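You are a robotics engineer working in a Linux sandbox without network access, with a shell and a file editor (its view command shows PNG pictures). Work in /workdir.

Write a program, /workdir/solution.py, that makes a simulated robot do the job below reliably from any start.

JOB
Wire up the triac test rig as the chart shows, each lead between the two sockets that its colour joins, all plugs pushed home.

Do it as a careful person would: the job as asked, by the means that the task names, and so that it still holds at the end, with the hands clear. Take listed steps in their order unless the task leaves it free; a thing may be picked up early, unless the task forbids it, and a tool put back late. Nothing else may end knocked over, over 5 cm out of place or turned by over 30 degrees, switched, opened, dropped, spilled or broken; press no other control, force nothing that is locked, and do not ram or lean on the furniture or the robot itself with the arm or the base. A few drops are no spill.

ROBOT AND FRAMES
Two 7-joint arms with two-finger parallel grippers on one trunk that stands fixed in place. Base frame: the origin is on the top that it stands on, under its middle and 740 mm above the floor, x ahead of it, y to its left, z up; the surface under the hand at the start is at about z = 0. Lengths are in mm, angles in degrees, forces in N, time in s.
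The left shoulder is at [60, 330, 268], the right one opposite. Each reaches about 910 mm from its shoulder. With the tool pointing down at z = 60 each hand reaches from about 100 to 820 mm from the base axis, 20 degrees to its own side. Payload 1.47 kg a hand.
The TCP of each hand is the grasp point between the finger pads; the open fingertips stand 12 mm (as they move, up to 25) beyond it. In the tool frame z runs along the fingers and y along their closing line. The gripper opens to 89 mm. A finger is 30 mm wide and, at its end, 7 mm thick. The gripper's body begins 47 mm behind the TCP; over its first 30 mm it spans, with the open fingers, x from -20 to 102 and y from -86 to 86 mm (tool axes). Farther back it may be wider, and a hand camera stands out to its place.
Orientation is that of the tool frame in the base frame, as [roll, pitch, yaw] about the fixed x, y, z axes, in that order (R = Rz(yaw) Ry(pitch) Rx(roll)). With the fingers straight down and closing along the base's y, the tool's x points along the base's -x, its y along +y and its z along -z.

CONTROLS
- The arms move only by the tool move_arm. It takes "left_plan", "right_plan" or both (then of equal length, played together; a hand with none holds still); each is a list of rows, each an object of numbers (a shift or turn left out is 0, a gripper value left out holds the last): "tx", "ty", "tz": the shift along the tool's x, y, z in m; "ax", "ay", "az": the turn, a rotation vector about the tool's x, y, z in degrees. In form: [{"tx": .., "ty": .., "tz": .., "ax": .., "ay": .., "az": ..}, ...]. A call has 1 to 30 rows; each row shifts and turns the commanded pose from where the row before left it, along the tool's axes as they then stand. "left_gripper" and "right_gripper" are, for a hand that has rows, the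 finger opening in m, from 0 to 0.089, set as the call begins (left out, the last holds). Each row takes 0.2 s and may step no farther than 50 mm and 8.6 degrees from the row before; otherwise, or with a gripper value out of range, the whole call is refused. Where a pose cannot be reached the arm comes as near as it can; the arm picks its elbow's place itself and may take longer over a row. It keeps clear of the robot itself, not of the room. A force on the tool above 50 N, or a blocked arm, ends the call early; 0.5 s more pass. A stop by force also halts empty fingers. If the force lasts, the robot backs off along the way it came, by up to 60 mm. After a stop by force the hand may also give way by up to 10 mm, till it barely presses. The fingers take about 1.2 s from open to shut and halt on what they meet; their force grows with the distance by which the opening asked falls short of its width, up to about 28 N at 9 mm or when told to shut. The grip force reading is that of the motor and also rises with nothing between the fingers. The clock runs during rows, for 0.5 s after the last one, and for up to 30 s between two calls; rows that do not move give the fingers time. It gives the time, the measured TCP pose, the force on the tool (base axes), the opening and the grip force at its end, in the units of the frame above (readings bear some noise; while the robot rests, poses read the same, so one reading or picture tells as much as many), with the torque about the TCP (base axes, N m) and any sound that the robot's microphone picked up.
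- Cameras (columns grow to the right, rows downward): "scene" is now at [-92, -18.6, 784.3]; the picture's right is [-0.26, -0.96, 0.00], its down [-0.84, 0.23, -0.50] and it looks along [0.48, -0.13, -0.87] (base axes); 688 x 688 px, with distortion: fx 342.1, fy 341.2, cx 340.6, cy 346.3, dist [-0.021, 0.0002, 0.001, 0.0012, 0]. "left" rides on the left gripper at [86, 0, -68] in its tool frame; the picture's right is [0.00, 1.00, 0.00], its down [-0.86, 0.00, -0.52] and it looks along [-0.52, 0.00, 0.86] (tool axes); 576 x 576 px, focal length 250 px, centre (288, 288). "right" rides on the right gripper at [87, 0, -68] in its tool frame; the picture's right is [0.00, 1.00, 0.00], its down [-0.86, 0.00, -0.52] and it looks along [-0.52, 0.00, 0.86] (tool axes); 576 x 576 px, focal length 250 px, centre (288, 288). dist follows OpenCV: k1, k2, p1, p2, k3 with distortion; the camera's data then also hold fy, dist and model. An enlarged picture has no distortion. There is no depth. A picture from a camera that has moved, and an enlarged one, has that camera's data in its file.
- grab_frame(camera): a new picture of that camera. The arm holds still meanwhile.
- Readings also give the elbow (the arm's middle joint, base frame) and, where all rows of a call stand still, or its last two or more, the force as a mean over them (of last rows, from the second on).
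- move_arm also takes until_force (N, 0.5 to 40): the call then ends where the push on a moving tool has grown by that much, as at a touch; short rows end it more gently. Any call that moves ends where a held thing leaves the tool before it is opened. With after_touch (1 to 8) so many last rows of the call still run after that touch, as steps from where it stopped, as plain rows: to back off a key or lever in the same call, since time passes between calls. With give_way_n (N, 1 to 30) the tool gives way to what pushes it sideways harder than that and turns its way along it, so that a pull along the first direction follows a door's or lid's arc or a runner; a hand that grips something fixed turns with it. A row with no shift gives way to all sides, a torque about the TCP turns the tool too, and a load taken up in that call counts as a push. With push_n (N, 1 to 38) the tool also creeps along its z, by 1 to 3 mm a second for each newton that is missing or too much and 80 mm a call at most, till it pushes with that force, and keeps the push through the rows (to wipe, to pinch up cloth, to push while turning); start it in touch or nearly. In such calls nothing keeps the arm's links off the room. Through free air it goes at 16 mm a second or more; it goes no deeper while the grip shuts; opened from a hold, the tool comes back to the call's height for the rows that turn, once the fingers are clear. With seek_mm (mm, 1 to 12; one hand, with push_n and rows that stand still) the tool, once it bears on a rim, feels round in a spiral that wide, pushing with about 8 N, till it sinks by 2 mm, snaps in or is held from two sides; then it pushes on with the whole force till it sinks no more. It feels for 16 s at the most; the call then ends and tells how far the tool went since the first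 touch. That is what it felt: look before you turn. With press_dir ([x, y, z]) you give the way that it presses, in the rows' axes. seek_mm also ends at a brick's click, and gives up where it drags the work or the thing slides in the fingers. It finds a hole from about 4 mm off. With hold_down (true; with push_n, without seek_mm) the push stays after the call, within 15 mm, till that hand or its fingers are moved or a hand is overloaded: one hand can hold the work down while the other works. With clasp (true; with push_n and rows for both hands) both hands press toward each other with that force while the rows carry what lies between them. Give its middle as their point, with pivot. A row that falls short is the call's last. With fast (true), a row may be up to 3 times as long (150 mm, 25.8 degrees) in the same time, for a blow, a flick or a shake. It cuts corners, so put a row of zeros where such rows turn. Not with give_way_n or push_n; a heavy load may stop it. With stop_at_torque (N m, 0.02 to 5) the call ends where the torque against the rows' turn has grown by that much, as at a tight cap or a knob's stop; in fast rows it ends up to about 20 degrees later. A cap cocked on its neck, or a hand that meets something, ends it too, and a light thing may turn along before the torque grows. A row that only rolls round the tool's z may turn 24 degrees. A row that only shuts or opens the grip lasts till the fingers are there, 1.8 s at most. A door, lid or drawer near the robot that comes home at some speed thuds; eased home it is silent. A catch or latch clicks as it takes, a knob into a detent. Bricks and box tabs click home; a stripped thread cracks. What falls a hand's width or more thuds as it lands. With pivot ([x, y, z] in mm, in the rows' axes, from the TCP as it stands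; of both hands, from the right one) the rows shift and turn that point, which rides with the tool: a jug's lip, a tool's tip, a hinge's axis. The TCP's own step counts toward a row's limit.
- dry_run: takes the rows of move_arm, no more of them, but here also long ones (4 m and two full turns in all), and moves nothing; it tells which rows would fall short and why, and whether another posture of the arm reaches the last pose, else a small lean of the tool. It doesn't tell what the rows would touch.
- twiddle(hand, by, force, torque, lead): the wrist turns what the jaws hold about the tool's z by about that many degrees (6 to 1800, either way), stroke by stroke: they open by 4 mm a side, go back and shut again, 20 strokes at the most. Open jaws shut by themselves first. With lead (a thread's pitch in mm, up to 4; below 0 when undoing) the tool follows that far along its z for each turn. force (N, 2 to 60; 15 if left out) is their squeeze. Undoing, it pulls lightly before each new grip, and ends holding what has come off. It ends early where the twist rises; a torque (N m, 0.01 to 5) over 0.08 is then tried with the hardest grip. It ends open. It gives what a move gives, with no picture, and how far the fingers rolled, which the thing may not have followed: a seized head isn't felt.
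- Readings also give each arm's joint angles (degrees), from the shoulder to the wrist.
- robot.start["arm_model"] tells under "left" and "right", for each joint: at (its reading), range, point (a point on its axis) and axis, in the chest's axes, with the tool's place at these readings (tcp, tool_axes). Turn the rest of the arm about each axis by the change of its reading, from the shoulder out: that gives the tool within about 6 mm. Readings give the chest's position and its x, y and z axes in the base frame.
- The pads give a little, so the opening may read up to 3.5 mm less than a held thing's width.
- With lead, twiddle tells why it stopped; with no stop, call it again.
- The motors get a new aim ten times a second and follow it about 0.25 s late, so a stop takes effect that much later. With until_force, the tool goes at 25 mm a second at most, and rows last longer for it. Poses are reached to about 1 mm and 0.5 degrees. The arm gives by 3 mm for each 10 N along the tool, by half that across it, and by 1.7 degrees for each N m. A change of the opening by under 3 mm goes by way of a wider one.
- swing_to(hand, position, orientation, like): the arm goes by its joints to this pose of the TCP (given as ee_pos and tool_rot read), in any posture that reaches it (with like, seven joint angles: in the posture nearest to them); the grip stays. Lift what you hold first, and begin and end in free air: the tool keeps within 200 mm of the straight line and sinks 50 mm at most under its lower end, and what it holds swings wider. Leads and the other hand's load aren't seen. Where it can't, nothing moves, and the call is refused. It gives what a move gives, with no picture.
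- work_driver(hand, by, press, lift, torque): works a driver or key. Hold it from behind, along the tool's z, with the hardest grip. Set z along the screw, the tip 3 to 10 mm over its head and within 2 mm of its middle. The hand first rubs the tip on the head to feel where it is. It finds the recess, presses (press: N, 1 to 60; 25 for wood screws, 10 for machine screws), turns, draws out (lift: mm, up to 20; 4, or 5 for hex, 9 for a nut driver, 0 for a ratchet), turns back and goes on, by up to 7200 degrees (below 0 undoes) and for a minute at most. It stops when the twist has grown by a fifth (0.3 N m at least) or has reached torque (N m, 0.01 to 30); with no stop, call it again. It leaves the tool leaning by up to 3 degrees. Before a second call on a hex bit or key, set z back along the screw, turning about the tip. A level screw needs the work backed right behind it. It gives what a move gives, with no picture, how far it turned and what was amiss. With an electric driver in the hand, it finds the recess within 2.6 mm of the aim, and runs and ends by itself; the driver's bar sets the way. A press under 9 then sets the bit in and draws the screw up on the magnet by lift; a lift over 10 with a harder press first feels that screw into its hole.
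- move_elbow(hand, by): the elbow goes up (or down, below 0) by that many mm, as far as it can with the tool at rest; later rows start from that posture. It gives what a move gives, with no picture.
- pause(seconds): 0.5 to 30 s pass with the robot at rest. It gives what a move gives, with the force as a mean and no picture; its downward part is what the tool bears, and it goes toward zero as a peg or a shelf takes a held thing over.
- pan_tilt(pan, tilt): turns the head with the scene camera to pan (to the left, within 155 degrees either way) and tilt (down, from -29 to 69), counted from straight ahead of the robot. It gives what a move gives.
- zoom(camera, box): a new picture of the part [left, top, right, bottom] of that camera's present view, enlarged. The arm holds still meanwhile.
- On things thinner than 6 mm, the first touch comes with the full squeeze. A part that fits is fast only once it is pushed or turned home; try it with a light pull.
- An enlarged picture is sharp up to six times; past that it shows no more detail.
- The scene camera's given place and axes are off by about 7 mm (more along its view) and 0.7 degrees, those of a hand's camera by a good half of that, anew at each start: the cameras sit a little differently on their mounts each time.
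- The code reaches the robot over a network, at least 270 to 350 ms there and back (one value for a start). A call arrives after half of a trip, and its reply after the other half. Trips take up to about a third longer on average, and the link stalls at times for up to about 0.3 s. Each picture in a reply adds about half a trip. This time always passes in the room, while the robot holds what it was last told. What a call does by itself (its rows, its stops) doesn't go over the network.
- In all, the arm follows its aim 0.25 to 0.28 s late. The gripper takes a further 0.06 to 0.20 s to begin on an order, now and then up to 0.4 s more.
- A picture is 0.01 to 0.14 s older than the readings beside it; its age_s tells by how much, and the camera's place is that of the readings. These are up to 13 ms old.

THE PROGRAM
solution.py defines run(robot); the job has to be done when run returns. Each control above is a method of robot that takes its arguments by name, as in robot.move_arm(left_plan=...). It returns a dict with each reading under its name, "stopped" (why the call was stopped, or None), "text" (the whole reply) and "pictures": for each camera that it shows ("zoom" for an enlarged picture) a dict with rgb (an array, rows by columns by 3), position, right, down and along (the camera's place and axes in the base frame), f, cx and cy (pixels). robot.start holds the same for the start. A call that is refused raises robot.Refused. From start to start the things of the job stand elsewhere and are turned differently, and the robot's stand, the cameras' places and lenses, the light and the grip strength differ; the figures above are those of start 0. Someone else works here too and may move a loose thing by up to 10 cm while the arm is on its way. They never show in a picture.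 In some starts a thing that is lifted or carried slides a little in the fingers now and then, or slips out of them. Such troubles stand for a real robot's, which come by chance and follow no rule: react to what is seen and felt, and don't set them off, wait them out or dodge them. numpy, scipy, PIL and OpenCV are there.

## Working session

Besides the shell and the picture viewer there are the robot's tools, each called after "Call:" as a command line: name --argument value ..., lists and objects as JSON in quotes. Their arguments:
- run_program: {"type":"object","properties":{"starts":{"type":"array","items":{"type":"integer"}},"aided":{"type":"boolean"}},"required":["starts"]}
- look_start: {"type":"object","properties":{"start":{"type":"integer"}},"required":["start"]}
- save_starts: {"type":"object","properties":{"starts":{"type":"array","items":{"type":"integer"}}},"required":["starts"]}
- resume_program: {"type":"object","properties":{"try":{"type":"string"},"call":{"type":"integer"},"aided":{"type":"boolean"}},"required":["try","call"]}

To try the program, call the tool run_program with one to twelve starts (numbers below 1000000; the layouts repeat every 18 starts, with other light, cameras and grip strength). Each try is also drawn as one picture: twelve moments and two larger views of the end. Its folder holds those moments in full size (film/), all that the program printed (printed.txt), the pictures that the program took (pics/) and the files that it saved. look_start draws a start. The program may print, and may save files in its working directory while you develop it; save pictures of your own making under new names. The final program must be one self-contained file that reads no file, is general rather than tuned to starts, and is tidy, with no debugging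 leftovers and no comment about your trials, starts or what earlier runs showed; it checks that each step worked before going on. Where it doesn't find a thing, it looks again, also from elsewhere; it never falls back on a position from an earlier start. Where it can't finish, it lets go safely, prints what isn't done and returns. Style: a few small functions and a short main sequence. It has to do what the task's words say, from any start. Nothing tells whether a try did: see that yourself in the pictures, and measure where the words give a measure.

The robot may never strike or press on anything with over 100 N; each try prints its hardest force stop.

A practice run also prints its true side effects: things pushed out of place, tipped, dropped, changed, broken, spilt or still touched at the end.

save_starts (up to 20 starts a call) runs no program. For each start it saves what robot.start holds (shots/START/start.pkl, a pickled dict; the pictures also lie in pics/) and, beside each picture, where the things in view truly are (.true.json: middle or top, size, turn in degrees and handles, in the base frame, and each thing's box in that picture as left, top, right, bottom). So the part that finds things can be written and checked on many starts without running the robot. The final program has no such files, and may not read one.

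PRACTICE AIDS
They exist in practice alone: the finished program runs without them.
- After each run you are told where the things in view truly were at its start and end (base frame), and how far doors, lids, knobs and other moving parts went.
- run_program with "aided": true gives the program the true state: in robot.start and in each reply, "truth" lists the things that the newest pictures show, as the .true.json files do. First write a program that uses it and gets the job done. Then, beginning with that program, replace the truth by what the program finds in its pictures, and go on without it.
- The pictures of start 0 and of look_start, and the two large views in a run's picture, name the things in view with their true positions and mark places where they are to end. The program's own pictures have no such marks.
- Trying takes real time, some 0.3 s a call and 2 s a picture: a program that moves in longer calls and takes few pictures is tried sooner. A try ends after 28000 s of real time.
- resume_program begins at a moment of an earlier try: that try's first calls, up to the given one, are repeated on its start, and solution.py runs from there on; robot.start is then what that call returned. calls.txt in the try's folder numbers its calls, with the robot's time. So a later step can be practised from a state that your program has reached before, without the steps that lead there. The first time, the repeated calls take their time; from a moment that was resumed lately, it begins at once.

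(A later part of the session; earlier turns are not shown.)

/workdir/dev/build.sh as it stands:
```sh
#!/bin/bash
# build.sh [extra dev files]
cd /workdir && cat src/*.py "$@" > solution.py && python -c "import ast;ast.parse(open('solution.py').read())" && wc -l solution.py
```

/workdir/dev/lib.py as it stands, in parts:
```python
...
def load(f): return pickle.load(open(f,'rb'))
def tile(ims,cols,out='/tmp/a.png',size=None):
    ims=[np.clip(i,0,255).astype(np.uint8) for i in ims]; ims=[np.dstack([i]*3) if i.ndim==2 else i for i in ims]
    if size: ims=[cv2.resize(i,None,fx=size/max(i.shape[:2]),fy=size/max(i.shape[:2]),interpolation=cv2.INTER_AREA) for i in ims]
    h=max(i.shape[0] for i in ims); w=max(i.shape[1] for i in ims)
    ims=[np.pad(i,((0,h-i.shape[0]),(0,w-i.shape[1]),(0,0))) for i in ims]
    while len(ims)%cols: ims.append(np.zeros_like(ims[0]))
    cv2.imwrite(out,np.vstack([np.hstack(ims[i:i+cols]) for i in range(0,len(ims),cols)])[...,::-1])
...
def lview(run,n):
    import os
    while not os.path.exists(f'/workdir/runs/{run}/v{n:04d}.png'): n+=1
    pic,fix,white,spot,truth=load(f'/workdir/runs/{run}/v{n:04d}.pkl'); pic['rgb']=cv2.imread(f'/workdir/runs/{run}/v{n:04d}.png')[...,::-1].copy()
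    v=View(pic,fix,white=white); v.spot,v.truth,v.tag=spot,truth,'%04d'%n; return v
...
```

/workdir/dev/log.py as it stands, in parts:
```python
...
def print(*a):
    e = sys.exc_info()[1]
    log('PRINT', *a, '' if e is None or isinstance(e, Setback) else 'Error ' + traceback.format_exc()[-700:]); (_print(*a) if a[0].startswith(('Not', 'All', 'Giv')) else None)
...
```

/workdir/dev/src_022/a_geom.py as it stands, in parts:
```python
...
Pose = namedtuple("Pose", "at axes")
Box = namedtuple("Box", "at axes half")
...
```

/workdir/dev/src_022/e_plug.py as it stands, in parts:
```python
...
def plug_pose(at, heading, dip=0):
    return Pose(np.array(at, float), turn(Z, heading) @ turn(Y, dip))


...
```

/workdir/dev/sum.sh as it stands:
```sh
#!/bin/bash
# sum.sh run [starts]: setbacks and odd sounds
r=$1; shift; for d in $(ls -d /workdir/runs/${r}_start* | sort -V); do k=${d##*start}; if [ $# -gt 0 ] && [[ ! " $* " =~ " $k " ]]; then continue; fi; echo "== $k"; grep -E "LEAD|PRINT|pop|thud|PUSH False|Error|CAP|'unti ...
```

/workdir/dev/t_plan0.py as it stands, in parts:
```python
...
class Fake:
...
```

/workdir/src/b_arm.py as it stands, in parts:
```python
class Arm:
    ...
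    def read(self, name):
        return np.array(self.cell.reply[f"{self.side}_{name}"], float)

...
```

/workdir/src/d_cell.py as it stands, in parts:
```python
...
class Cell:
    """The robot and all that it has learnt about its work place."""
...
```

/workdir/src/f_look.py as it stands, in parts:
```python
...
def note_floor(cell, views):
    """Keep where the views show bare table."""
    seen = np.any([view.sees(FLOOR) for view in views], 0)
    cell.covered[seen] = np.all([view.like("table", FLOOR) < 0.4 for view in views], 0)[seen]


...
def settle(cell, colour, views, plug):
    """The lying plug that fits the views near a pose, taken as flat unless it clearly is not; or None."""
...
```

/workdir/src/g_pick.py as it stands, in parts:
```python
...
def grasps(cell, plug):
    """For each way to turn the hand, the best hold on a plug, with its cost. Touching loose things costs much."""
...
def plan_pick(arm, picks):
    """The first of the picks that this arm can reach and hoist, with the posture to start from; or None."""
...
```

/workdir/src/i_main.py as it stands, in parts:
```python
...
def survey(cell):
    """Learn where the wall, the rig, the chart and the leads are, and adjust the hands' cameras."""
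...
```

```bash
cd /workdir/dev; cat > t_g2.py <<'E'
exec(open('/workdir/dev/t_plan0.py').read().split("if __name__")[0])
ims=[]
for run,a,b,col,at in (('024_start40',47,50,'red',(204,-298,187)),('024_start38',47,50,'red',(406,-302,200))):
    d=load(glob.glob(f'/workdir/runs/{run}/state_*survey.pkl')[0]); r=Fake(); r.start={**load('/workdir/shots/0/start.pkl'),**d['reply']}; c=Cell(r)
    c.rig,c.chart,c.wall=Pose(*d['rig']),Box(*d['chart']),d['wall']; c.covered=np.unpackbits(d['covered'])[:c.covered.size].reshape(c.covered.shape).astype(bool)
    vs=[lview(run,a),lview(run,b)]; note_floor(c,vs[:1]); note_floor(c,vs)
    p=settle(c,col,vs,plug_pose([*at[:2],6],at[2]))
    for k,pk in sorted(grasps(c,p),key=first_item)[:14]:
        print('%.0f'%k,pk.hold.axes[:,2].round(2).tolist(),pk.hold.axes[0,0]<0,pk.opening, bool(plan_pick(c.right,[pk])))
    ims+= [vs[0].picture['rgb'],c.covered*255]
tile(ims,2)
E
python t_g2.py
```

```text
0 [0.0, 0.0, -1.0] False 26.0 False
0 [0.0, 0.0, -1.0] True 26.0 False
4 [0.42, 0.0, -0.91] False 26.0 False
6 [-0.34, 0.0, -0.94] False 26.0 False
6 [-0.34, 0.0, -0.94] True 26.0 False
20 [0.0, 0.0, -1.0] False 34.0 False
20 [0.0, 0.0, -1.0] True 34.0 False
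20 [0.0, 0.0, -1.0] False 34.0 False
20 [0.0, 0.0, -1.0] True 34.0 False
24 [0.4, 0.14, -0.91] False 34.0 True
24 [0.4, -0.14, -0.91] False 34.0 True
24 [0.4, -0.14, -0.91] True 34.0 True
26 [-0.32, -0.12, -0.94] False 34.0 False
26 [-0.32, -0.12, -0.94] True 34.0 False
0 [0.0, 0.0, -1.0] False 26.0 False
0 [0.0, 0.0, -1.0] True 26.0 False
4 [0.42, 0.0, -0.91] False 26.0 False
6 [-0.34, 0.0, -0.94] False 26.0 False
6 [-0.34, 0.0, -0.94] True 26.0 False
20 [0.0, 0.0, -1.0] False 34.0 False
20 [0.0, 0.0, -1.0] True 34.0 False
20 [0.0, 0.0, -1.0] False 34.0 False
20 [0.0, 0.0, -1.0] True 34.0 False
24 [0.4, -0.14, -0.91] False 34.0 False
24 [0.4, -0.14, -0.91] True 34.0 False
26 [-0.32, -0.12, -0.94] False 34.0 True
26 [-0.32, -0.12, -0.94] True 34.0 True
26 [-0.32, 0.12, -0.94] False 34.0 False
```

```bash
cd /workdir; dev/build.sh dev/log.py
```

```text
1673 solution.py
```

Call:
run_program --starts '[54,55,56,57,58,59,61,62,65,68,69,70]' --aided true

```text
start 54: the program ran to its end; ended at 1324 s after 600 calls; force stops 0; side effects: none; picture: runs/025_start54/film.png
truly, at the start (base frame, mm): black lead middle [484.0, 129.0, 3.0]; black plug middle [386.0, 146.0, 6.0], turned -89.0 degrees; black plug middle [386.0, 108.0, 6.0], turned -89.0 degrees; blue lead middle [303.0, 0.0, 3.0]; blue plug middle [205.0, 19.0, 6.0], turned -90.0 degrees; blue plug middle [205.0, -19.0, 6.0], turned -90.0 degrees; green lead middle [405.0, 26.0, 3.0]; green plug middle [308.0, 50.0, 6.0], turned -93.0 degrees; green plug middle [307.0, 12.0, 6.0], turned -93.0 degrees; red lead middle [291.0, -301.0, 3.0]; red plug middle [193.0, -276.0, 6.0], turned -89.0 degrees; red plug middle [194.0, -314.0, 6.0], turned -89.0 degrees; yellow lead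 middle [351.0, -400.0, 4.0]; yellow plug middle [251.0, -392.0, 6.0], turned -85.0 degrees; yellow plug middle [258.0, -430.0, 6.0], turned -84.0 degrees; purple lead middle [346.0, -447.0, 4.0]
truly, at the end (base frame, mm): black lead middle [337.0, -121.0, 98.0]; black plug middle [345.0, -213.0, 58.0], turned 14.0 degrees; black plug middle [409.0, -56.0, 58.0], turned 174.0 degrees; blue lead middle [293.0, -88.0, 71.0]; blue plug middle [339.0, -137.0, 58.0], turned 16.0 degrees; blue plug middle [334.0, -61.0, 58.0], turned 174.0 degrees; green lead middle [385.0, -134.0, 89.0]; green plug middle [337.0, -99.0, 58.0], turned 85.0 degrees; green plug middle [342.0, -175.0, 58.0], turned 13.0 degrees; red lead middle [460.0, -143.0, 72.0]; red plug middle [411.0, -93.0, 58.0], turned -165.0 degrees; red plug middle [420.0, -207.0, 58.0], turned -6.0 degrees; yellow lead middle [371.0, -191.0, 73.0]; yellow plug middle [423.0, -245.0, 58.0], turned -4.0 degrees; yellow plug middle [414.0, -131.0, 58.0], turned -169.0 degrees; purple lead middle [398.0, -225.0, 146.0]
All leads are plugged in.

start 55: the program ran to its end; ended at 1390 s after 614 calls; force stops 0; side effects: none; picture: runs/025_start55/film.png
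truly, at the start (base frame, mm): black lead middle [358.0, 200.0, 3.0]; black plug middle [270.0, 245.0, 6.0], turned -106.0 degrees; black plug middle [259.0, 209.0, 6.0], turned -106.0 degrees; blue lead middle [456.0, 103.0, 3.0]; blue plug middle [359.0, 115.0, 6.0], turned -86.0 degrees; blue plug middle [362.0, 77.0, 6.0], turned -86.0 degrees; green lead middle [244.0, -112.0, 3.0]; green plug middle [173.0, -42.0, 6.0], turned -124.0 degrees; green plug middle [152.0, -74.0, 6.0], turned -124.0 degrees; red lead middle [357.0, -234.0, 3.0]; red plug middle [260.0, -254.0, 6.0], turned -67.0 degrees; red plug middle [274.0, -289.0, 6.0], turned -67.0 degrees; yellow lead middle [252.0, -310.0, 3.0]; yellow plug middle [153.0, -292.0, 6.0], turned -69.0 degrees; yellow plug middle [166.0, -327.0, 6.0], turned -69.0 degrees; purple lead middle [363.0, -373.0, 3.0]
truly, at the end (base frame, mm): black lead middle [402.0, -95.0, 108.0]; black plug middle [401.0, -5.0, 58.0], turned -103.0 degrees; black plug middle [319.0, -154.0, 58.0], turned -83.0 degrees; blue lead middle [284.0, -28.0, 75.0]; blue plug middle [322.0, -78.0, 58.0], turned 8.0 degrees; blue plug middle [326.0, -2.0, 58.0], turned -104.0 degrees; green lead middle [293.0, -88.0, 96.0]; green plug middle [321.0, -116.0, 58.0], turned 98.0 degrees; green plug middle [324.0, -40.0, 58.0], turned -103.0 degrees; red lead middle [445.0, -88.0, 85.0]; red plug middle [399.0, -43.0, 58.0], turned -82.0 degrees; red plug middle [394.0, -157.0, 58.0], turned -13.0 degrees; yellow lead middle [440.0, -141.0, 82.0]; yellow plug middle [397.0, -81.0, 58.0], turned -162.0 degrees; yellow plug middle [393.0, -195.0, 58.0], turned -3.0 degrees; purple lead middle [322.0, -125.0, 121.0]
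All leads are plugged in.

start 56: the program ran to its end; ended at 1369 s after 615 calls; force stops 0; side effects: none; picture: runs/025_start56/film.png
truly, at the start (base frame, mm): black lead middle [271.0, 172.0, 3.0]; black plug middle [195.0, 177.0, 6.0], turned -115.0 degrees; black plug middle [179.0, 143.0, 6.0], turned -115.0 degrees; blue lead middle [399.0, 116.0, 3.0]; blue plug middle [314.0, 167.0, 6.0], turned -110.0 degrees; blue plug middle [301.0, 131.0, 6.0], turned -110.0 degrees; green lead middle [278.0, 39.0, 42.0]; green plug middle [198.0, 60.0, 6.0], turned -86.0 degrees; green plug middle [201.0, 22.0, 6.0], turned -86.0 degrees; red lead middle [463.0, -273.0, 3.0]; red plug middle [389.0, -268.0, 6.0], turned -70.0 degrees; red plug middle [403.0, -304.0, 6.0], turned -70.0 degrees; yellow lead middle [306.0, -356.0, 3.0]; yellow plug middle [207.0, -342.0, 6.0], turned -87.0 degrees; yellow plug middle [209.0, -380.0, 6.0], turned -87.0 degrees; purple lead middle [362.0, -457.0, 3.0]
truly, at the end (base frame, mm): black lead middle [395.0, -81.0, 97.0]; black plug middle [401.0, 3.0, 58.0], turned 168.0 degrees; black plug middle [323.0, -147.0, 58.0], turned 7.0 degrees; blue lead middle [285.0, -12.0, 69.0]; blue plug middle [324.0, -71.0, 58.0], turned 10.0 degrees; blue plug middle [326.0, 5.0, 58.0], turned 169.0 degrees; green lead middle [340.0, -52.0, 147.0]; green plug middle [324.0, -109.0, 58.0], turned 99.0 degrees; green plug middle [325.0, -33.0, 58.0], turned 79.0 degrees; red lead middle [416.0, -97.0, 103.0]; red plug middle [400.0, -35.0, 58.0], turned -170.0 degrees; red plug middle [398.0, -149.0, 58.0], turned -12.0 degrees; yellow lead middle [450.0, -128.0, 86.0]; yellow plug middle [399.0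, -73.0, 58.0], turned -80.0 degrees; yellow plug middle [397.0, -187.0, 58.0], turned -21.0 degrees; purple lead middle [323.0, -121.0, 123.0]
All leads are plugged in.

start 57: the program ran to its end; ended at 1421 s after 638 calls; force stops 0; side effects: none; picture: runs/025_start57/film.png
truly, at the start (base frame, mm): black lead middle [268.0, 275.0, 3.0]; black plug middle [169.0, 254.0, 6.0], turned -62.0 degrees; black plug middle [187.0, 220.0, 6.0], turned -62.0 degrees; blue lead middle [305.0, 162.0, 3.0]; blue plug middle [207.0, 181.0, 6.0], turned -90.0 degrees; blue plug middle [207.0, 143.0, 6.0], turned -90.0 degrees; green lead middle [214.0, 28.0, 3.0]; green plug middle [164.0, 9.0, 6.0], turned -119.0 degrees; green plug middle [146.0, -25.0, 6.0], turned -119.0 degrees; red lead middle [461.0, -290.0, 3.0]; red plug middle [364.0, -269.0, 6.0], turned -91.0 degrees; red plug middle [363.0, -307.0, 6.0], turned -91.0 degrees; yellow lead middle [381.0, -333.0, 3.0]; yellow plug middle [279.0, -328.0, 6.0], turned -74.0 degrees; yellow plug middle [289.0, -364.0, 6.0], turned -74.0 degrees; purple lead middle [307.0, -435.0, 3.0]
truly, at the end (base frame, mm): black lead middle [360.0, -94.0, 101.0]; black plug middle [349.0, -1.0, 58.0], turned 178.0 degrees; black plug middle [295.0, -161.0, 58.0], turned 17.0 degrees; blue lead middle [236.0, -39.0, 68.0]; blue plug middle [284.0, -86.0, 58.0], turned 19.0 degrees; blue plug middle [274.0, -10.0, 58.0], turned 178.0 degrees; green lead middle [295.0, -91.0, 81.0]; green plug middle [290.0, -124.0, 60.0], turned -162.0 degrees; green plug middle [279.0, -48.0, 58.0], turned 168.0 degrees; red lead middle [317.0, -101.0, 75.0]; red plug middle [369.0, -151.0, 58.0], turned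 -1.0 degrees; red plug middle [354.0, -38.0, 58.0], turned -165.0 degrees; yellow lead middle [411.0, -126.0, 77.0]; yellow plug middle [359.0, -76.0, 58.0], turned -161.0 degrees; yellow plug middle [374.0, -189.0, 58.0], turned -4.0 degrees; purple lead middle [292.0, -130.0, 116.0]
All leads are plugged in.

start 58: the program ran to its end; ended at 1345 s after 606 calls; force stops 0; side effects: none; picture: runs/025_start58/film.png
truly, at the start (base frame, mm): black lead middle [346.0, 174.0, 3.0]; black plug middle [246.0, 178.0, 6.0], turned -82.0 degrees; black plug middle [252.0, 140.0, 6.0], turned -82.0 degrees; blue lead middle [261.0, 12.0, 3.0]; blue plug middle [163.0, -2.0, 6.0], turned -72.0 degrees; blue plug middle [175.0, -37.0, 6.0], turned -72.0 degrees; green lead middle [351.0, 0.0, 4.0]; green plug middle [253.0, 17.0, 6.0], turned -88.0 degrees; green plug middle [253.0, -25.0, 6.0], turned -87.0 degrees; red lead middle [280.0, -263.0, 38.0]; red plug middle [195.0, -261.0, 6.0], turned -83.0 degrees; red plug middle [199.0, -299.0, 6.0], turned -83.0 degrees; yellow lead middle [348.0, -367.0, 4.0]; yellow plug middle [254.0, -399.0, 6.0], turned -61.0 degrees; yellow plug middle [272.0, -432.0, 6.0], turned -60.0 degrees; purple lead middle [274.0, -423.0, 3.0]
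truly, at the end (base frame, mm): black lead middle [374.0, -156.0, 98.0]; black plug middle [364.0, -248.0, 58.0], turned 3.0 degrees; black plug middle [458.0, -107.0, 58.0], turned 162.0 degrees; blue lead middle [336.0, -118.0, 70.0]; blue plug middle [373.0, -173.0, 58.0], turned 4.0 degrees; blue plug middle [383.0, -98.0, 58.0], turned 162.0 degrees; green lead middle [377.0, -160.0, 152.0]; green plug middle [378.0, -135.0, 58.0], turned -107.0 degrees; green plug middle [369.0, -211.0, 58.0], turned -87.0 degrees; red lead middle [400.0, -197.0, 82.0]; red plug middle [453.0, -145.0, 58.0], turned -89.0 degrees; red plug middle [438.0, -258.0, 58.0], turned -106.0 degrees; yellow lead middle [394.0, -232.0, 74.0]; yellow plug middle [433.0, -296.0, 58.0], turned -16.0 degrees; yellow plug middle [448.0, -182.0, 58.0], turned -179.0 degrees; purple lead middle [429.0, -288.0, 115.0]
All leads are plugged in.

start 59: the program ran to its end; ended at 1320 s after 580 calls; force stops 0; side effects: none; picture: runs/025_start59/film.png
truly, at the start (base frame, mm): black lead middle [385.0, 132.0, 3.0]; black plug middle [310.0, 197.0, 6.0], turned -120.0 degrees; black plug middle [291.0, 164.0, 6.0], turned -120.0 degrees; blue lead middle [256.0, -16.0, 3.0]; blue plug middle [164.0, 16.0, 6.0], turned -104.0 degrees; blue plug middle [155.0, -21.0, 6.0], turned -104.0 degrees; green lead middle [467.0, 71.0, 3.0]; green plug middle [371.0, 44.0, 6.0], turned -63.0 degrees; green plug middle [388.0, 10.0, 6.0], turned -63.0 degrees; red lead middle [261.0, -189.0, 3.0]; red plug middle [167.0, -222.0, 6.0], turned -60.0 degrees; red plug middle [186.0, -255.0, 6.0], turned -60.0 degrees; yellow lead middle [296.0, -379.0, 3.0]; yellow plug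 middle [197.0, -377.0, 6.0], turned -80.0 degrees; yellow plug middle [203.0, -414.0, 6.0], turned -80.0 degrees; purple lead middle [318.0, -495.0, 3.0]
truly, at the end (base frame, mm): black lead middle [337.0, -121.0, 98.0]; black plug middle [343.0, -213.0, 58.0], turned 12.0 degrees; black plug middle [411.0, -58.0, 58.0], turned 172.0 degrees; blue lead middle [292.0, -95.0, 69.0]; blue plug middle [340.0, -137.0, 58.0], turned 14.0 degrees; blue plug middle [336.0, -61.0, 58.0], turned 172.0 degrees; green lead middle [384.0, -121.0, 128.0]; green plug middle [338.0, -99.0, 58.0], turned -98.0 degrees; green plug middle [342.0, -175.0, 58.0], turned -78.0 degrees; red lead middle [394.0, -142.0, 76.0]; red plug middle [418.0, -210.0, 58.0], turned -97.0 degrees; red plug middle [413.0, -96.0, 58.0], turned 101.0 degrees; yellow lead middle [468.0, -186.0, 115.0]; yellow plug middle [415.0, -134.0, 58.0], turned -77.0 degrees; yellow plug middle [420.0, -248.0, 58.0], turned -8.0 degrees; purple lead middle [341.0, -182.0, 115.0]
All leads are plugged in.

start 61: the program ran to its end; ended at 1291 s after 569 calls; force stops 0; side effects: none; picture: runs/025_start61/film.png
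truly, at the start (base frame, mm): black lead middle [282.0, 277.0, 3.0]; black plug middle [182.0, 258.0, 6.0], turned -55.0 degrees; black plug middle [203.0, 226.0, 6.0], turned -55.0 degrees; blue lead middle [305.0, 143.0, 3.0]; blue plug middle [209.0, 166.0, 6.0], turned -93.0 degrees; blue plug middle [207.0, 128.0, 6.0], turned -93.0 degrees; green lead middle [282.0, 18.0, 3.0]; green plug middle [199.0, 34.0, 6.0], turned -115.0 degrees; green plug middle [184.0, -1.0, 6.0], turned -115.0 degrees; red lead middle [342.0, -249.0, 3.0]; red plug middle [240.0, -251.0, 6.0], turned -66.0 degrees; red plug middle [255.0, -286.0, 6.0], turned -66.0 degrees; yellow lead middle [279.0, -349.0, 3.0]; yellow plug middle [184.0, -320.0, 6.0], turned -96.0 degrees; yellow plug middle [180.0, -358.0, 6.0], turned -96.0 degrees; purple lead middle [381.0, -413.0, 3.0]
truly, at the end (base frame, mm): black lead middle [355.0, -70.0, 98.0]; black plug middle [361.0, -165.0, 58.0], turned 14.0 degrees; black plug middle [426.0, -8.0, 58.0], turned 173.0 degrees; blue lead middle [314.0, -41.0, 73.0]; blue plug middle [356.0, -89.0, 58.0], turned 25.0 degrees; blue plug middle [351.0, -13.0, 58.0], turned -97.0 degrees; green lead middle [398.0, -80.0, 106.0]; green plug middle [353.0, -51.0, 58.0], turned 174.0 degrees; green plug middle [358.0, -127.0, 58.0], turned 13.0 degrees; red lead middle [475.0, -96.0, 69.0]; red plug middle [428.0, -46.0, 58.0], turned -167.0 degrees; red plug middle [436.0, -160.0, 58.0], turned -7.0 degrees; yellow lead middle [387.0, -144.0, 76.0]; yellow plug middle [438.0, -198.0, 58.0], turned -5.0 degrees; yellow plug middle [431.0, -84.0, 58.0], turned -168.0 degrees; purple lead middle [359.0, -136.0, 118.0]
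All leads are plugged in.

start 62: the program ran to its end; ended at 1346 s after 590 calls; force stops 0; side effects: none; picture: runs/025_start62/film.png
truly, at the start (base frame, mm): black lead middle [294.0, 268.0, 3.0]; black plug middle [195.0, 266.0, 6.0], turned -78.0 degrees; black plug middle [202.0, 229.0, 6.0], turned -78.0 degrees; blue lead middle [269.0, 143.0, 3.0]; blue plug middle [171.0, 157.0, 6.0], turned -87.0 degrees; blue plug middle [172.0, 119.0, 6.0], turned -87.0 degrees; green lead middle [262.0, 68.0, 3.0]; green plug middle [173.0, 22.0, 6.0], turned -52.0 degrees; green plug middle [197.0, -8.0, 6.0], turned -52.0 degrees; red lead middle [247.0, -249.0, 3.0]; red plug middle [183.0, -173.0, 6.0], turned -129.0 degrees; red plug middle [159.0, -203.0, 6.0], turned -129.0 degrees; yellow lead middle [394.0, -370.0, 3.0]; yellow plug middle [304.0, -325.0, 6.0], turned -102.0 degrees; yellow plug middle [295.0, -362.0, 6.0], turned -106.0 degrees; purple lead middle [323.0, -366.0, 4.0]
truly, at the end (base frame, mm): black lead middle [397.0, -104.0, 102.0]; black plug middle [400.0, -10.0, 58.0], turned 166.0 degrees; black plug middle [315.0, -156.0, 58.0], turned -84.0 degrees; blue lead middle [370.0, -41.0, 81.0]; blue plug middle [326.0, -4.0, 58.0], turned 167.0 degrees; blue plug middle [320.0, -80.0, 58.0], turned -84.0 degrees; green lead middle [367.0, -73.0, 129.0]; green plug middle [323.0, -42.0, 58.0], turned -104.0 degrees; green plug middle [318.0, -118.0, 59.0], turned -83.0 degrees; red lead middle [352.0, -91.0, 71.0]; red plug middle [389.0, -161.0, 58.0], turned -12.0 degrees; red plug middle [398.0, -48.0, 58.0], turned -175.0 degrees; yellow lead middle [349.0, -141.0, 72.0]; yellow plug middle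 [387.0, -199.0, 58.0], turned -12.0 degrees; yellow plug middle [395.0, -85.0, 58.0], turned -177.0 degrees; purple lead middle [320.0, -124.0, 105.0]
All leads are plugged in.

start 65: the program ran to its end; ended at 1622 s after 692 calls; force stops 0; side effects: none; picture: runs/025_start65/film.png
truly, at the start (base frame, mm): black lead middle [243.0, 96.0, 3.0]; black plug middle [145.0, 112.0, 6.0], turned -88.0 degrees; black plug middle [146.0, 74.0, 6.0], turned -88.0 degrees; blue lead middle [388.0, 144.0, 3.0]; blue plug middle [293.0, 171.0, 6.0], turned -95.0 degrees; blue plug middle [290.0, 133.0, 6.0], turned -95.0 degrees; green lead middle [269.0, 43.0, 3.0]; green plug middle [181.0, 19.0, 6.0], turned -78.0 degrees; green plug middle [188.0, -18.0, 6.0], turned -78.0 degrees; red lead middle [251.0, -252.0, 3.0]; red plug middle [176.0, -183.0, 6.0], turned -110.0 degrees; red plug middle [164.0, -219.0, 6.0], turned -110.0 degrees; yellow lead middle [288.0, -349.0, 4.0]; yellow plug middle [208.0, -289.0, 6.0], turned -114.0 degrees; yellow plug middle [191.0, -325.0, 6.0], turned -117.0 degrees; purple lead middle [313.0, -354.0, 4.0]
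truly, at the end (base frame, mm): black lead middle [304.0, -70.0, 112.0]; black plug middle [302.0, -162.0, 58.0], turned 9.0 degrees; black plug middle [381.0, -13.0, 58.0], turned 168.0 degrees; blue lead middle [359.0, -43.0, 99.0]; blue plug middle [307.0, -10.0, 58.0], turned 168.0 degrees; blue plug middle [304.0, -86.0, 58.0], turned -82.0 degrees; green lead middle [260.0, -84.0, 110.0]; green plug middle [303.0, -124.0, 58.0], turned 9.0 degrees; green plug middle [305.0, -48.0, 58.0], turned 168.0 degrees; red lead middle [341.0, -99.0, 73.0]; red plug middle [377.0, -165.0, 58.0], turned -10.0 degrees; red plug middle [380.0, -51.0, 58.0], turned -173.0 degrees; yellow lead middle [328.0, -143.0, 75.0]; yellow plug middle [376.0, -203.0, 58.0], turned -10.0 degrees; yellow plug middle [379.0, -88.0, 58.0], turned -175.0 degrees; purple lead middle [368.0, -194.0, 126.0]
All leads are plugged in.

start 68: the program ran to its end; ended at 1333 s after 577 calls; force stops 0; side effects: none; picture: runs/025_start68/film.png
truly, at the start (base frame, mm): black lead middle [284.0, 173.0, 3.0]; black plug middle [196.0, 221.0, 6.0], turned -108.0 degrees; black plug middle [185.0, 185.0, 6.0], turned -108.0 degrees; blue lead middle [225.0, 101.0, 3.0]; blue plug middle [139.0, 58.0, 6.0], turned -60.0 degrees; blue plug middle [158.0, 25.0, 6.0], turned -60.0 degrees; green lead middle [358.0, 74.0, 3.0]; green plug middle [261.0, 92.0, 6.0], turned -90.0 degrees; green plug middle [261.0, 54.0, 6.0], turned -90.0 degrees; red lead middle [434.0, -298.0, 3.0]; red plug middle [343.0, -258.0, 6.0], turned -103.0 degrees; red plug middle [335.0, -295.0, 6.0], turned -103.0 degrees; yellow lead middle [298.0, -356.0, 3.0]; yellow plug middle [199.0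, -339.0, 6.0], turned -89.0 degrees; purple lead middle [309.0, -448.0, 3.0]; triac test rig middle [404.0, -92.0, 30.0], turned -92.0 degrees
truly, at the end (base frame, mm): black lead middle [364.0, -55.0, 107.0]; black plug middle [362.0, -147.0, 58.0], turned 8.0 degrees; black plug middle [443.0, 2.0, 58.0], turned 167.0 degrees; blue lead middle [417.0, -28.0, 96.0]; blue plug middle [368.0, 5.0, 58.0], turned 168.0 degrees; blue plug middle [365.0, -71.0, 58.0], turned 7.0 degrees; green lead middle [311.0, -66.0, 104.0]; green plug middle [363.0, -109.0, 58.0], turned 9.0 degrees; green plug middle [366.0, -33.0, 58.0], turned 167.0 degrees; red lead middle [491.0, -106.0, 91.0]; red plug middle [441.0, -36.0, 58.0], turned -72.0 degrees; red plug middle [437.0, -150.0, 58.0], turned -121.0 degrees; yellow lead middle [488.0, -131.0, 93.0]; yellow plug middle [440.0, -74.0, 58.0], turned -172.0 degrees; yellow plug middle [435.0, -188.0, 58.0], turned -12.0 degrees; purple lead middle [362.0, -118.0, 117.0]
All leads are plugged in.

start 69: the program ran to its end; ended at 1378 s after 587 calls; force stops 0; side effects: none; picture: runs/025_start69/film.png
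truly, at the start (base frame, mm): black lead middle [416.0, 56.0, 3.0]; black plug middle [322.0, 88.0, 6.0], turned -98.0 degrees; black plug middle [317.0, 50.0, 6.0], turned -98.0 degrees; blue lead middle [311.0, 32.0, 5.0]; blue plug middle [217.0, 58.0, 6.0], turned -97.0 degrees; blue plug middle [212.0, 20.0, 6.0], turned -97.0 degrees; green lead middle [350.0, -17.0, 3.0]; green plug middle [261.0, -62.0, 6.0], turned -52.0 degrees; green plug middle [285.0, -92.0, 6.0], turned -52.0 degrees; red lead middle [252.0, -317.0, 3.0]; red plug middle [163.0, -363.0, 6.0], turned -51.0 degrees; red plug middle [187.0, -393.0, 6.0], turned -51.0 degrees; yellow lead middle [230.0, -421.0, 3.0]; yellow plug middle [167.0, -499.0, 6.0], turned -50.0 degrees; purple lead middle [219.0, -609.0, 3.0]; wiring chart middle [600.0, -247.0, 133.0], turned -93.0 degrees
truly, at the end (base frame, mm): black lead middle [402.0, -250.0, 117.0]; black plug middle [406.0, -167.0, 58.0], turned -107.0 degrees; black plug middle [322.0, -313.0, 58.0], turned -84.0 degrees; blue lead middle [289.0, -189.0, 74.0]; blue plug middle [326.0, -238.0, 58.0], turned 7.0 degrees; blue plug middle [331.0, -162.0, 58.0], turned -105.0 degrees; green lead middle [368.0, -228.0, 135.0]; green plug middle [329.0, -200.0, 58.0], turned -104.0 degrees; green plug middle [324.0, -276.0, 58.0], turned -84.0 degrees; red lead middle [451.0, -252.0, 81.0]; red plug middle [404.0, -204.0, 58.0], turned -83.0 degrees; red plug middle [396.0, -318.0, 58.0], turned -14.0 degrees; yellow lead middle [449.0, -294.0, 99.0]; yellow plug middle [401.0, -242.0, 58.0], turned -93.0 degrees; yellow plug middle [394.0, -356.0, 58.0], turned -14.0 degrees; purple lead middle [323.0, -290.0, 125.0]
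All leads are plugged in.

start 70: the program ran to its end; ended at 1301 s after 564 calls; force stops 0; side effects: none; picture: runs/025_start70/film.png
truly, at the start (base frame, mm): black lead middle [295.0, 162.0, 3.0]; black plug middle [201.0, 192.0, 6.0], turned -98.0 degrees; black plug middle [194.0, 154.0, 6.0], turned -95.0 degrees; blue lead middle [368.0, 147.0, 4.0]; blue plug middle [270.0, 174.0, 6.0], turned -97.0 degrees; blue plug middle [273.0, 134.0, 6.0], turned -95.0 degrees; green lead middle [458.0, 73.0, 3.0]; green plug middle [362.0, 84.0, 6.0], turned -87.0 degrees; green plug middle [364.0, 47.0, 6.0], turned -87.0 degrees; red lead middle [312.0, -248.0, 3.0]; red plug middle [210.0, -249.0, 6.0], turned -71.0 degrees; red plug middle [223.0, -285.0, 6.0], turned -71.0 degrees; yellow lead middle [471.0, -311.0, 3.0]; yellow plug middle [371.0, -314.0, 6.0], turned -77.0 degrees; yellow plug middle [379.0, -351.0, 6.0], turned -77.0 degrees; purple lead middle [267.0, -394.0, 3.0]
truly, at the end (base frame, mm): black lead middle [345.0, -68.0, 96.0]; black plug middle [345.0, -160.0, 58.0], turned 9.0 degrees; black plug middle [422.0, -9.0, 58.0], turned 169.0 degrees; blue lead middle [399.0, -43.0, 87.0]; blue plug middle [347.0, -8.0, 58.0], turned 171.0 degrees; blue plug middle [346.0, -84.0, 58.0], turned -82.0 degrees; green lead middle [397.0, -90.0, 89.0]; green plug middle [347.0, -46.0, 58.0], turned 170.0 degrees; green plug middle [345.0, -122.0, 58.0], turned 8.0 degrees; red lead middle [466.0, -102.0, 69.0]; red plug middle [421.0, -47.0, 58.0], turned -171.0 degrees; red plug middle [420.0, -161.0, 58.0], turned -12.0 degrees; yellow lead middle [467.0, -137.0, 76.0]; yellow plug middle [421.0, -85.0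, 58.0], turned -170.0 degrees; yellow plug middle [419.0, -199.0, 58.0], turned -11.0 degrees; purple lead middle [416.0, -191.0, 112.0]
All leads are plugged in.
```

```bash
cd /workdir; dev/sum.sh 025; grep -h CHECK runs/025_*/log.txt | cut -c1-250; grep -h PULLUP runs/025_*/log.txt | wc -l
```

```text
== 54
42 RED; 125 YELLOW; 214 BLUE; 298 GREEN; 382 BLACK; 464 PURPLE; 493 the plug is not seen to hang still.; 515 the plug does not sit square in the fingers.; 600 PRINT All leads are plugged in.
== 55
42 RED; 126 YELLOW; 191 the plug hangs turned out of the hand's reach. x2; 269 BLUE; 351 GREEN; 435 BLACK; 519 PURPLE; 614 PRINT All leads are plugged in.
== 56
46 RED; 71 no plug is seen hanging.; 142 YELLOW; 232 BLUE; 318 GREEN; 404 BLACK; 487 PURPLE; 566 @pull_up pop; 615 PRINT All leads are plugged in.
== 57
42 RED; 126 YELLOW; 209 BLUE; 293 GREEN; 333 the plug hangs turned out of the hand's reach.; 443 BLACK; 527 PURPLE; 556 the plug is not seen to hang still.; 638 PRINT All leads are plugged in.
== 58
42 RED; 127 YELLOW; 230 BLUE; 249 @hang thud; 342 GREEN; 427 BLACK; 509 PURPLE; 606 PRINT All leads are plugged in.
== 59
42 RED; 126 YELLOW; 213 BLUE; 295 GREEN; 382 @rise; 384 BLACK; 468 PURPLE; 497 the plug is not seen to hang still.; 580 PRINT All leads are plugged in.
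== 61
42 RED; 124 YELLOW; 207 BLUE; 257 the plug is not seen to hang still.; 306 GREEN; 390 BLACK; 472 PURPLE; 569 PRINT All leads are plugged in.
== 62
46 RED; 133 YELLOW; 232 BLUE; 316 GREEN; 400 BLACK; 484 PURPLE; 590 PRINT All leads are plugged in.
== 65
42 RED; 126 YELLOW; 209 BLUE; 295 GREEN; 381 BLACK; 463 PURPLE; 489 no plug is seen hanging. x7; 549 PUTASIDE; 557 PURPLE; 606 the plug does not sit square in the fingers.; 692 PRINT All leads are plugged in.
== 68
42 RED; 88 no plug is seen hanging.; 101 the plug is not seen to hang still.; 146 YELLOW; 231 BLUE; 315 GREEN; 397 BLACK; 479 PURPLE; 577 PRINT All leads are plugged in.
== 69
39 RED; 125 YELLOW; 162 the plug does not sit square in the fingers.; 236 BLUE; 322 GREEN; 406 BLACK; 492 PURPLE; 587 PRINT All leads are plugged in.
== 70
42 RED; 126 YELLOW; 211 BLUE; 297 GREEN; 383 BLACK; 467 PURPLE; 564 PRINT All leads are plugged in.
[600 1324] CHECK 12 red 1.00|0.0 red 1.00|0.0 yel 1.00|0.0 yel 1.00|0.0 gre 1.00|0.0 gre 1.00|0.0 blu 1.00|0.0 blu 1.00|0.0 pur 1.00|None pur 1.00|None bla 1.00|0.0 bla 1.00|0.0
[614 1390] CHECK 12 red 1.00|0.0 red 1.00|0.0 yel 1.00|0.0 yel 1.00|0.0 gre 1.00|0.0 gre 1.00|0.0 blu 1.00|0.0 blu 1.00|0.0 pur 1.00|None pur 1.00|None bla 1.00|0.0 bla 1.00|0.0
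[615 1369] CHECK 12 red 1.00|0.0 red 1.00|0.0 yel 1.00|0.0 yel 1.00|0.0 gre 1.00|0.0 gre 1.00|0.0 blu 1.00|0.0 blu 1.00|0.0 pur 1.00|None pur 1.00|None bla 1.00|0.0 bla 1.00|0.0
[638 1421] CHECK 12 red 1.00|0.0 red 1.00|0.0 yel 1.00|0.0 yel 1.00|0.0 gre 1.00|0.0 gre 1.00|2.0 blu 1.00|0.0 blu 1.00|0.0 pur 1.00|None pur 1.00|None bla 1.00|0.0 bla 1.00|0.0
[606 1345] CHECK 12 red 1.00|0.0 red 1.00|0.0 yel 1.00|0.0 yel 1.00|0.0 gre 1.00|0.0 gre 0.99|0.0 blu 1.00|0.0 blu 1.00|0.0 pur 1.00|None pur 1.00|None bla 1.00|0.0 bla 1.00|0.0
[580 1319] CHECK 12 red 1.00|0.0 red 1.00|0.0 yel 1.00|0.0 yel 1.00|0.0 gre 1.00|0.0 gre 1.00|0.0 blu 1.00|0.0 blu 1.00|0.0 pur 1.00|None pur 1.00|None bla 1.00|0.0 bla 1.00|0.0
[568 1289] CHECK 12 red 1.00|0.0 red 1.00|0.0 yel 0.50|0.0 yel 1.00|0.0 gre 1.00|0.0 gre 1.00|0.0 blu 1.00|0.0 blu 1.00|0.0 pur 1.00|None pur 1.00|None bla 1.00|0.0 bla 0.36|0.0
[589 1344] CHECK 12 red 1.00|0.0 red 1.00|0.0 yel 1.00|0.0 yel 1.00|0.0 gre 1.00|0.0 gre 1.00|1.0 blu 1.00|0.0 blu 1.00|0.0 pur 1.00|None pur 1.00|None bla 1.00|0.0 bla 0.95|0.0
[692 1622] CHECK 12 red 0.95|0.0 red 1.00|0.0 yel 1.00|0.0 yel 1.00|0.0 gre 1.00|0.0 gre 0.41|0.0 blu 1.00|0.0 blu 0.97|0.0 pur 1.00|None pur 1.00|None bla 1.00|0.0 bla 1.00|0.0
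[577 1333] CHECK 12 red 0.88|0.0 red 1.00|0.0 yel 0.77|0.0 yel 1.00|0.0 gre 1.00|0.0 gre 1.00|0.0 blu 1.00|0.0 blu 1.00|0.0 pur 1.00|None pur 1.00|None bla 1.00|0.0 bla 1.00|0.0
[587 1378] CHECK 12 red 1.00|0.0 red 1.00|0.0 yel 1.00|0.0 yel 1.00|0.0 gre 1.00|0.0 gre 1.00|0.0 blu 1.00|0.0 blu 1.00|0.0 pur 1.00|None pur 1.00|None bla 1.00|0.0 bla 1.00|0.0
[564 1301] CHECK 12 red 0.98|0.0 red 1.00|0.0 yel 1.00|0.0 yel 1.00|0.0 gre 1.00|0.0 gre 0.96|0.0 blu 1.00|0.0 blu 1.00|0.0 pur 1.00|None pur 1.00|None bla 1.00|0.0 bla 1.00|0.0
7
```

```bash
cd /workdir; for k in 57 62; do awk '/LEAD green/,/DONE green/' runs/025_start$k/log.txt | awk '/PLUGIN/,/DONE/' | cut -c1-220; done; grep -h "PUSH" runs/025_*/log.txt | python -c "
import sys,re,numpy as np
z=sorted(float(re.findall(r'-?\d+\.?\d*',l.split('PUSH')[1])[2]) for l in sys.stdin); print(z)"; grep -h "pin out" runs/025_*/log.txt | awk '{print $NF}' | sort -n | tr '\n' ' '
```

```text
[402 868]  PLUGIN
[403 871]    swivel right [-16. -11.   2.  -1.  13.   5.  -9.] [ 0.1 -0.7  0.1]
[403 871]   seats 1.0s bow 0 ['[278. -47.  62.] h78', '[ 289. -123.   62.] h288']
[409 888]   INHAND over left err [ 3.1  0.6 -4.5] tilt 0/0 yaw 78/78 open 12.2 28.1 F [ 1.   0.  -0.1]
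[411 891]     @touch_down move_ {'until_force': 3} row 4 (left hand): the force on the too [] ('l', array([275., -34.,  99.]), array([-1.1, -0.9,  1.2]))
[412 893]     touch [0. 7. 0.] pin out by 0.2
[413 894]     @push_home move_ {'until_force': 3} row 4 (left hand): the force on the too [] ('l', array([280., -34.,  97.]), array([-1.3, -1.8,  3.1]))
[415 898]     press 22 from [-0.9  0.6 13.5] by [ 0.5  0.5 -0.4] F [-1.5 -0.4  2.1]
[415 898]   PULLUP left
[422 907]     @touch_down move_ {'until_force': 3} row 5 (left hand): the force on the too [] ('l', array([294., -39.,  96.]), array([ 0.4, -0.1,  0.3]))
[424 912]     touch [ -0. -13.  -0.] pin out by -2.7
[425 914]     @push_home move_ {'until_force': 3} row 3 (left hand): the force on the too [] ('l', array([281., -35.,  98.]), array([-0.3, -0.5,  0.8]))
[426 926]     @_pr move_ {'push_n': 9, 'seek_mm': 8} row 2 (left hand): it sank and bears ag ['touch: [-0.9, -5.3, -11.0]'] ('l', array([281., -40.,  85.]), array([ 0.2, -1.8,  1.1]))
[427 927]     press 9 from [ 0.2 -0.5 17. ] by [ -0.7  -4.6 -12.1] F [-0.8 -0.2 -0.1]
[428 929]     @_pr move_ {'push_n': 22, 'give_way_n': 2}  ['heard: snap']
[429 930]     press 22 from [-0.3 -5.3  5. ] by [ 0.1 -0.5 -5.1] F [-0.3 -2.2  1.8]
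[429 930]   PUSH True [-0.3 -5.7 -0.1] F [-0.3 -2.2  1.8] open 12.2
[431 931]   INHAND over right err [ 7.2 -0.4  2. ] tilt 0/1 yaw 17/17 open 12.1 27.7 F [ 0.3 -0.2  0.5]
[434 937]     touch [0. 7. 0.] pin out by -6.0
[435 938]     @push_home move_ {'until_force': 3} row 3 (right hand): the force on the to [] ('r', array([ 290., -129.,   94.]), array([-0.8, -0.9,  2.7]))
[436 945]     @_pr move_ {'push_n': 9, 'seek_mm': 8} row 2 (right hand): it sank and bears a ['touch: [2.2, -3.2, -10.6]'] ('r', array([ 293., -132.,   83.]), array([ 0.1, -0.5, -0.1]))
[437 946]     press 9 from [-0.2  0.4 14.3] by [  2.6  -3.3 -10.6] F [-0.6  0.3  0. ]
[438 949]     @_pr move_ {'push_n': 22, 'give_way_n': 2}  ['heard: snap']
[439 950]     press 22 from [ 2.2 -3.   3.7] by [ 0.5 -0.2 -4. ] F [-0.8 -0.7  1.3]
[439 950]   PUSH True [ 2.4 -3.1 -0.2] F [-0.8 -0.7  1.3] open 12.1
[443 968]  DONE green 8 8
[374 834]  PLUGIN
[374 834]   seats 0.6s bow 0 ['[323. -42.  62.] h76', '[ 318. -118.   62.] h276']
[380 852]   INHAND over left err [ 1.7  0.3 -4.9] tilt 0/1 yaw 76/76 open 12.0 27.9 F [ 0.1 -0.1 -0.1]
[382 856]     @touch_down move_ {'until_force': 3} row 5 (left hand): the force on the too [] ('l', array([319., -28.,  97.]), array([ 0. , -0.2,  0.5]))
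[383 857]     touch [0. 7. 0.] pin out by -1.7
[384 859]     @push_home move_ {'until_force': 3} row 3 (left hand): the force on the too [] ('l', array([326., -30.,  96.]), array([ 0.1, -0.4,  0.5]))
[385 866]     @_pr move_ {'push_n': 9, 'seek_mm': 8} row 2 (left hand): it sank and bears ag ['touch: [-1.3, -3.1, -10.6]'] ('l', array([325., -33.,  86.]), array([ 0.6, -0.2,  0. ]))
[386 868]     press 9 from [-0.2 -0.4 15.6] by [ -1.4  -3.3 -10.8] F [ 0.  -0.7  0.4]
[387 870]     @_pr move_ {'push_n': 22, 'give_way_n': 2}  ['heard: snap']
[388 871]     press 22 from [-1.2 -3.9  4.9] by [ 0.4  0.  -5.1] F [0.  0.2 0.9]
[388 871]   PUSH True [-1.  -3.9 -0.2] F [0.  0.2 0.9] open 12.0
[390 872]   INHAND over right err [ 1.4  0.1 -0.1] tilt 0/1 yaw 6/6 open 12.1 28.2 F [-0.7  0.8  0.2]
[392 876]     @touch_down move_ {'until_force': 3} row 4 (right hand): the force on the to [] ('r', array([ 326., -125.,  100.]), array([ 0.5, -1. ,  0.4]))
[393 877]     touch [0. 7. 0.] pin out by -1.0
[394 879]     @push_home move_ {'until_force': 3} row 4 (right hand): the force on the to [] ('r', array([ 318., -125.,   96.]), array([ 0.8, -0.1, -0.3]))
[395 882]     @_pr move_ {'push_n': 22, 'give_way_n': 2}  ['heard: snap']
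[396 883]     press 22 from [-0.4  0.4 11.2] by [  0.3  -0.9 -11.3] F [-0.6  0.5  0.8]
[396 883]   PUSH True [-0.2 -0.1  0. ] F [-0.6  0.5  0.8] open 12.1
[400 900]  DONE green 8 8
[-0.9, -0.8, -0.8, -0.8, -0.8, -0.7, -0.7, -0.6, -0.6, -0.6, -0.6, -0.6, -0.5, -0.5, -0.5, -0.5, -0.5, -0.5, -0.5, -0.5, -0.5, -0.5, -0.5, -0.5, -0.4, -0.4, -0.4, -0.4, -0.4, -0.4, -0.4, -0.4, -0.4, -0.4, -0.4, -0.4, -0.4, -0.4, -0.4, -0.4, -0.4, -0.4, -0.4, -0.4, -0.4, -0.4, -0.4, -0.4, -0.4, -0.4, -0.4, -0.4, -0.3, -0.3, -0.3, -0.3, -0.3, -0.3, -0.3, -0.3, -0.3, -0.3, -0.3, -0.3, -0.3, -0.3, -0.3, -0.3, -0.3, -0.3, -0.3, -0.3, -0.3, -0.3, -0.3, -0.3, -0.3, -0.3, -0.3, -0.3, -0.3, -0.2, -0.2, -0.2, -0.2, -0.2, -0.2, -0.2, -0.2, -0.2, -0.2, -0.2, -0.2, -0.2, -0.2, -0.2, -0.2, -0.2, -0.2, -0.2, -0.2, -0.2, -0.2, -0.2, -0.2, -0.2, -0.2, -0.2, -0.1, -0.1, -0.1, -0.1, -0.1, -0.1, -0.1, -0.1, -0.1, -0.1, -0.1, -0.1, -0.1, -0.1, -0.1, -0.1, -0.1, -0.1, -0.1, -0.0, -0.0, 0.0, 0.0, -0.0, -0.0, -0.0, 0.0, 0.0, -0.0, 0.0, 0.0, -0.0, 0.1, 0.1, 0.1, 0.2]
-6.0 -3.5 -3.3 -3.0 -2.9 -2.8 -2.7 -2.6 -2.6 -2.5 -2.5 -2.5 -2.5 -2.5 -2.4 -2.4 -2.3 -2.2 -2.0 -2.0 -2.0 -2.0 -1.8 -1.8 -1.8 -1.8 -1.7 -1.7 -1.7 -1.7 -1.7 -1.7 -1.6 -1.6 -1.6 -1.5 -1.5 -1.5 -1.5 -1.5 -1.5 -1.4 -1.4 -1.4 -1.4 -1.4 -1.4 -1.3 -1.3 -1.3 -1.3 -1.3 -1.3 -1.2 -1.2 -1.2 -1.2 -1.1 -1.1 -1.1 -1.1 -1.1 -1.0 -1.0 -1.0 -1.0 -1.0 -1.0 -1.0 -1.0 -0.9 -0.9 -0.9 -0.9 -0.9 -0.8 -0.8 -0.8 -0.8 -0.8 -0.8 -0.8 -0.8 -0.8 -0.8 -0.8 -0.8 -0.7 -0.7 -0.7 -0.7 -0.7 -0.7 -0.6 -0.6 -0.6 -0.5 -0.5 -0.5 -0.5 -0.4 -0.4 -0.4 -0.4 -0.4 -0.3 -0.3 -0.3 -0.3 -0.2 -0.2 -0.2 -0.2 -0.1 -0.1 -0.1 -0.1 -0.1 -0.1 -0.1 -0.0 -0.0 0.0 0.1 0.1 0.1 0.2 0.2 0.2 0.3 0.3 0.3 0.4 0.4 0.4 0.5 0.6 0.6 0.6 0.6 0.7 0.9 0.9 1.0 1.0 1.1 1.2 1.3 1.7 1.7 2.1 
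```

```bash
cd /workdir; cat dev/tr.py; python dev/tr.py 025_start62 green 385 590 | awk '{k=$0; sub(/^[^ ]+ /,"",k); if (k!=p) print; p=k}' | cut -c1-200; awk '/LEAD green/,/DONE green/' runs/025_start57/log.txt | awk '/CATCH/,/PLUGIN/' | cut -c1-200
```

```text
import sys, pickle, glob, numpy as np
run, col, a, b = sys.argv[1], sys.argv[2], int(sys.argv[3]), int(sys.argv[4])
for f in sorted(glob.glob(f'/workdir/runs/{run}/v*.pkl')):
    n = int(f[-8:-4])
    if a <= n <= b:
        t = pickle.load(open(f,'rb'))[4] or []
        print(n, [(x['name'][len(col)+1:], x['centre'], x.get('tilt')) for x in t if x['name'].startswith(col)])
390 [('lead', [361.0, -62.0, 146.0], None), ('plug', [323.0, -42.0, 58.0], 1), ('plug', [318.0, -118.0, 85.0], 1)]
406 [('lead', [358.0, -73.0, 140.0], None), ('plug', [323.0, -42.0, 58.0], 1), ('plug', [317.0, -119.0, 58.0], 1)]
464 [('lead', [358.0, -73.0, 140.0], None), ('plug', [323.0, -42.0, 58.0], 1), ('plug', [317.0, -119.0, 59.0], 1)]
474 [('lead', [358.0, -73.0, 140.0], None), ('plug', [323.0, -42.0, 58.0], 0), ('plug', [317.0, -119.0, 59.0], 1)]
560 [('lead', [371.0, -68.0, 117.0], None), ('plug', [323.0, -42.0, 58.0], 0), ('plug', [317.0, -119.0, 59.0], 1)]
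568 [('lead', [372.0, -65.0, 104.0], None), ('plug', [323.0, -42.0, 58.0], 0), ('plug', [318.0, -118.0, 59.0], 1)]
584 [('lead', [367.0, -73.0, 129.0], None), ('plug', [323.0, -42.0, 58.0], 0), ('plug', [318.0, -118.0, 59.0], 1)]
[310 686]  CATCH right
[322 726]   hanging [441.   1. 241.] h262 [0.74, 0.98, 0.64] ['0316', '0319', '0322'] err [-0.7 -0.6 -2.2] tilt 52/53 yaw 87/86
[322 726]   plan 1.0s 90 [400. -15. 220.] h352 awk 34
[333 746]   hanging [405. -17. 220.] h352 [0.97, 0.91, 0.73] ['0327', '0330', '0333'] err [-0.8 -0.6 -0.5] tilt 54/54 yaw 60/85
[333 746] PRINT The green lead: the plug hangs turned out of the hand's reach. 
[335 751]  CATCH right
[347 769]   hanging [406.  23. 241.] h323 [0.9, 0.83, 0.84] ['0341', '0344', '0347'] err [-0.5  0.5 -2.3] tilt 51/54 yaw 48/58
[347 769]   plan 0.5s 60 [400. -15. 220.] h23 awk 4
[358 788]   hanging [400.  -9. 221.] h22 [0.96, 0.96, 0.63] ['0352', '0355', '0358'] err [ 0.6 -0.6 -1.4] tilt 54/54 yaw 23/24
[358 788]   plan 0.1s None [400.  -9. 221.] h22 awk 16
[361 794]   hanging [400.  -9. 221.] h21 [0.96, 0.97, 0.62, 0.95] ['0352', '0355', '0358', '0361'] err [ 0.5 -0.2 -0.9] tilt 54/54 yaw 28/24
[366 802]   caught pushed 0.0 12.1
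[366 802]  HANDOVER left
[369 812]  CATCH left
[381 832]   hanging [452. -39. 217.] h92 [0.91, 0.94, 0.97] ['0375', '0378', '0381'] err [ 0.6  0.2 -0.2] tilt 39/39 yaw 84/2
[382 836]    swivel right [-18.  -1.  17.   0.   1.   0.  -1.] [ 0.  -0.2  0. ]
[382 836]   plan 0.4s -60 [400. -15. 220.] h114 awk 5
[393 852]   hanging [403. -14. 219.] h119 [0.97, 0.96, 0.82] ['0387', '0390', '0393'] err [0.9 1.4 0.4] tilt 40/40 yaw 40/33
[394 855]    swivel left [ 19.  -1. -22.  -0.   4.   2.  -3.] [0.6 0.2 0.1]
[394 855]   plan 0.2s None [403. -14. 219.] h119 awk 6
[397 860]   hanging [403. -13. 220.] h118 [0.97, 0.96, 0.97, 0.95] ['0387', '0390', '0393', '0397'] err [0.8 0.8 0.6] tilt 40/40 yaw 38/33
[402 868]   caught pushed 5.3 12.2
[402 868]  PLUGIN
```

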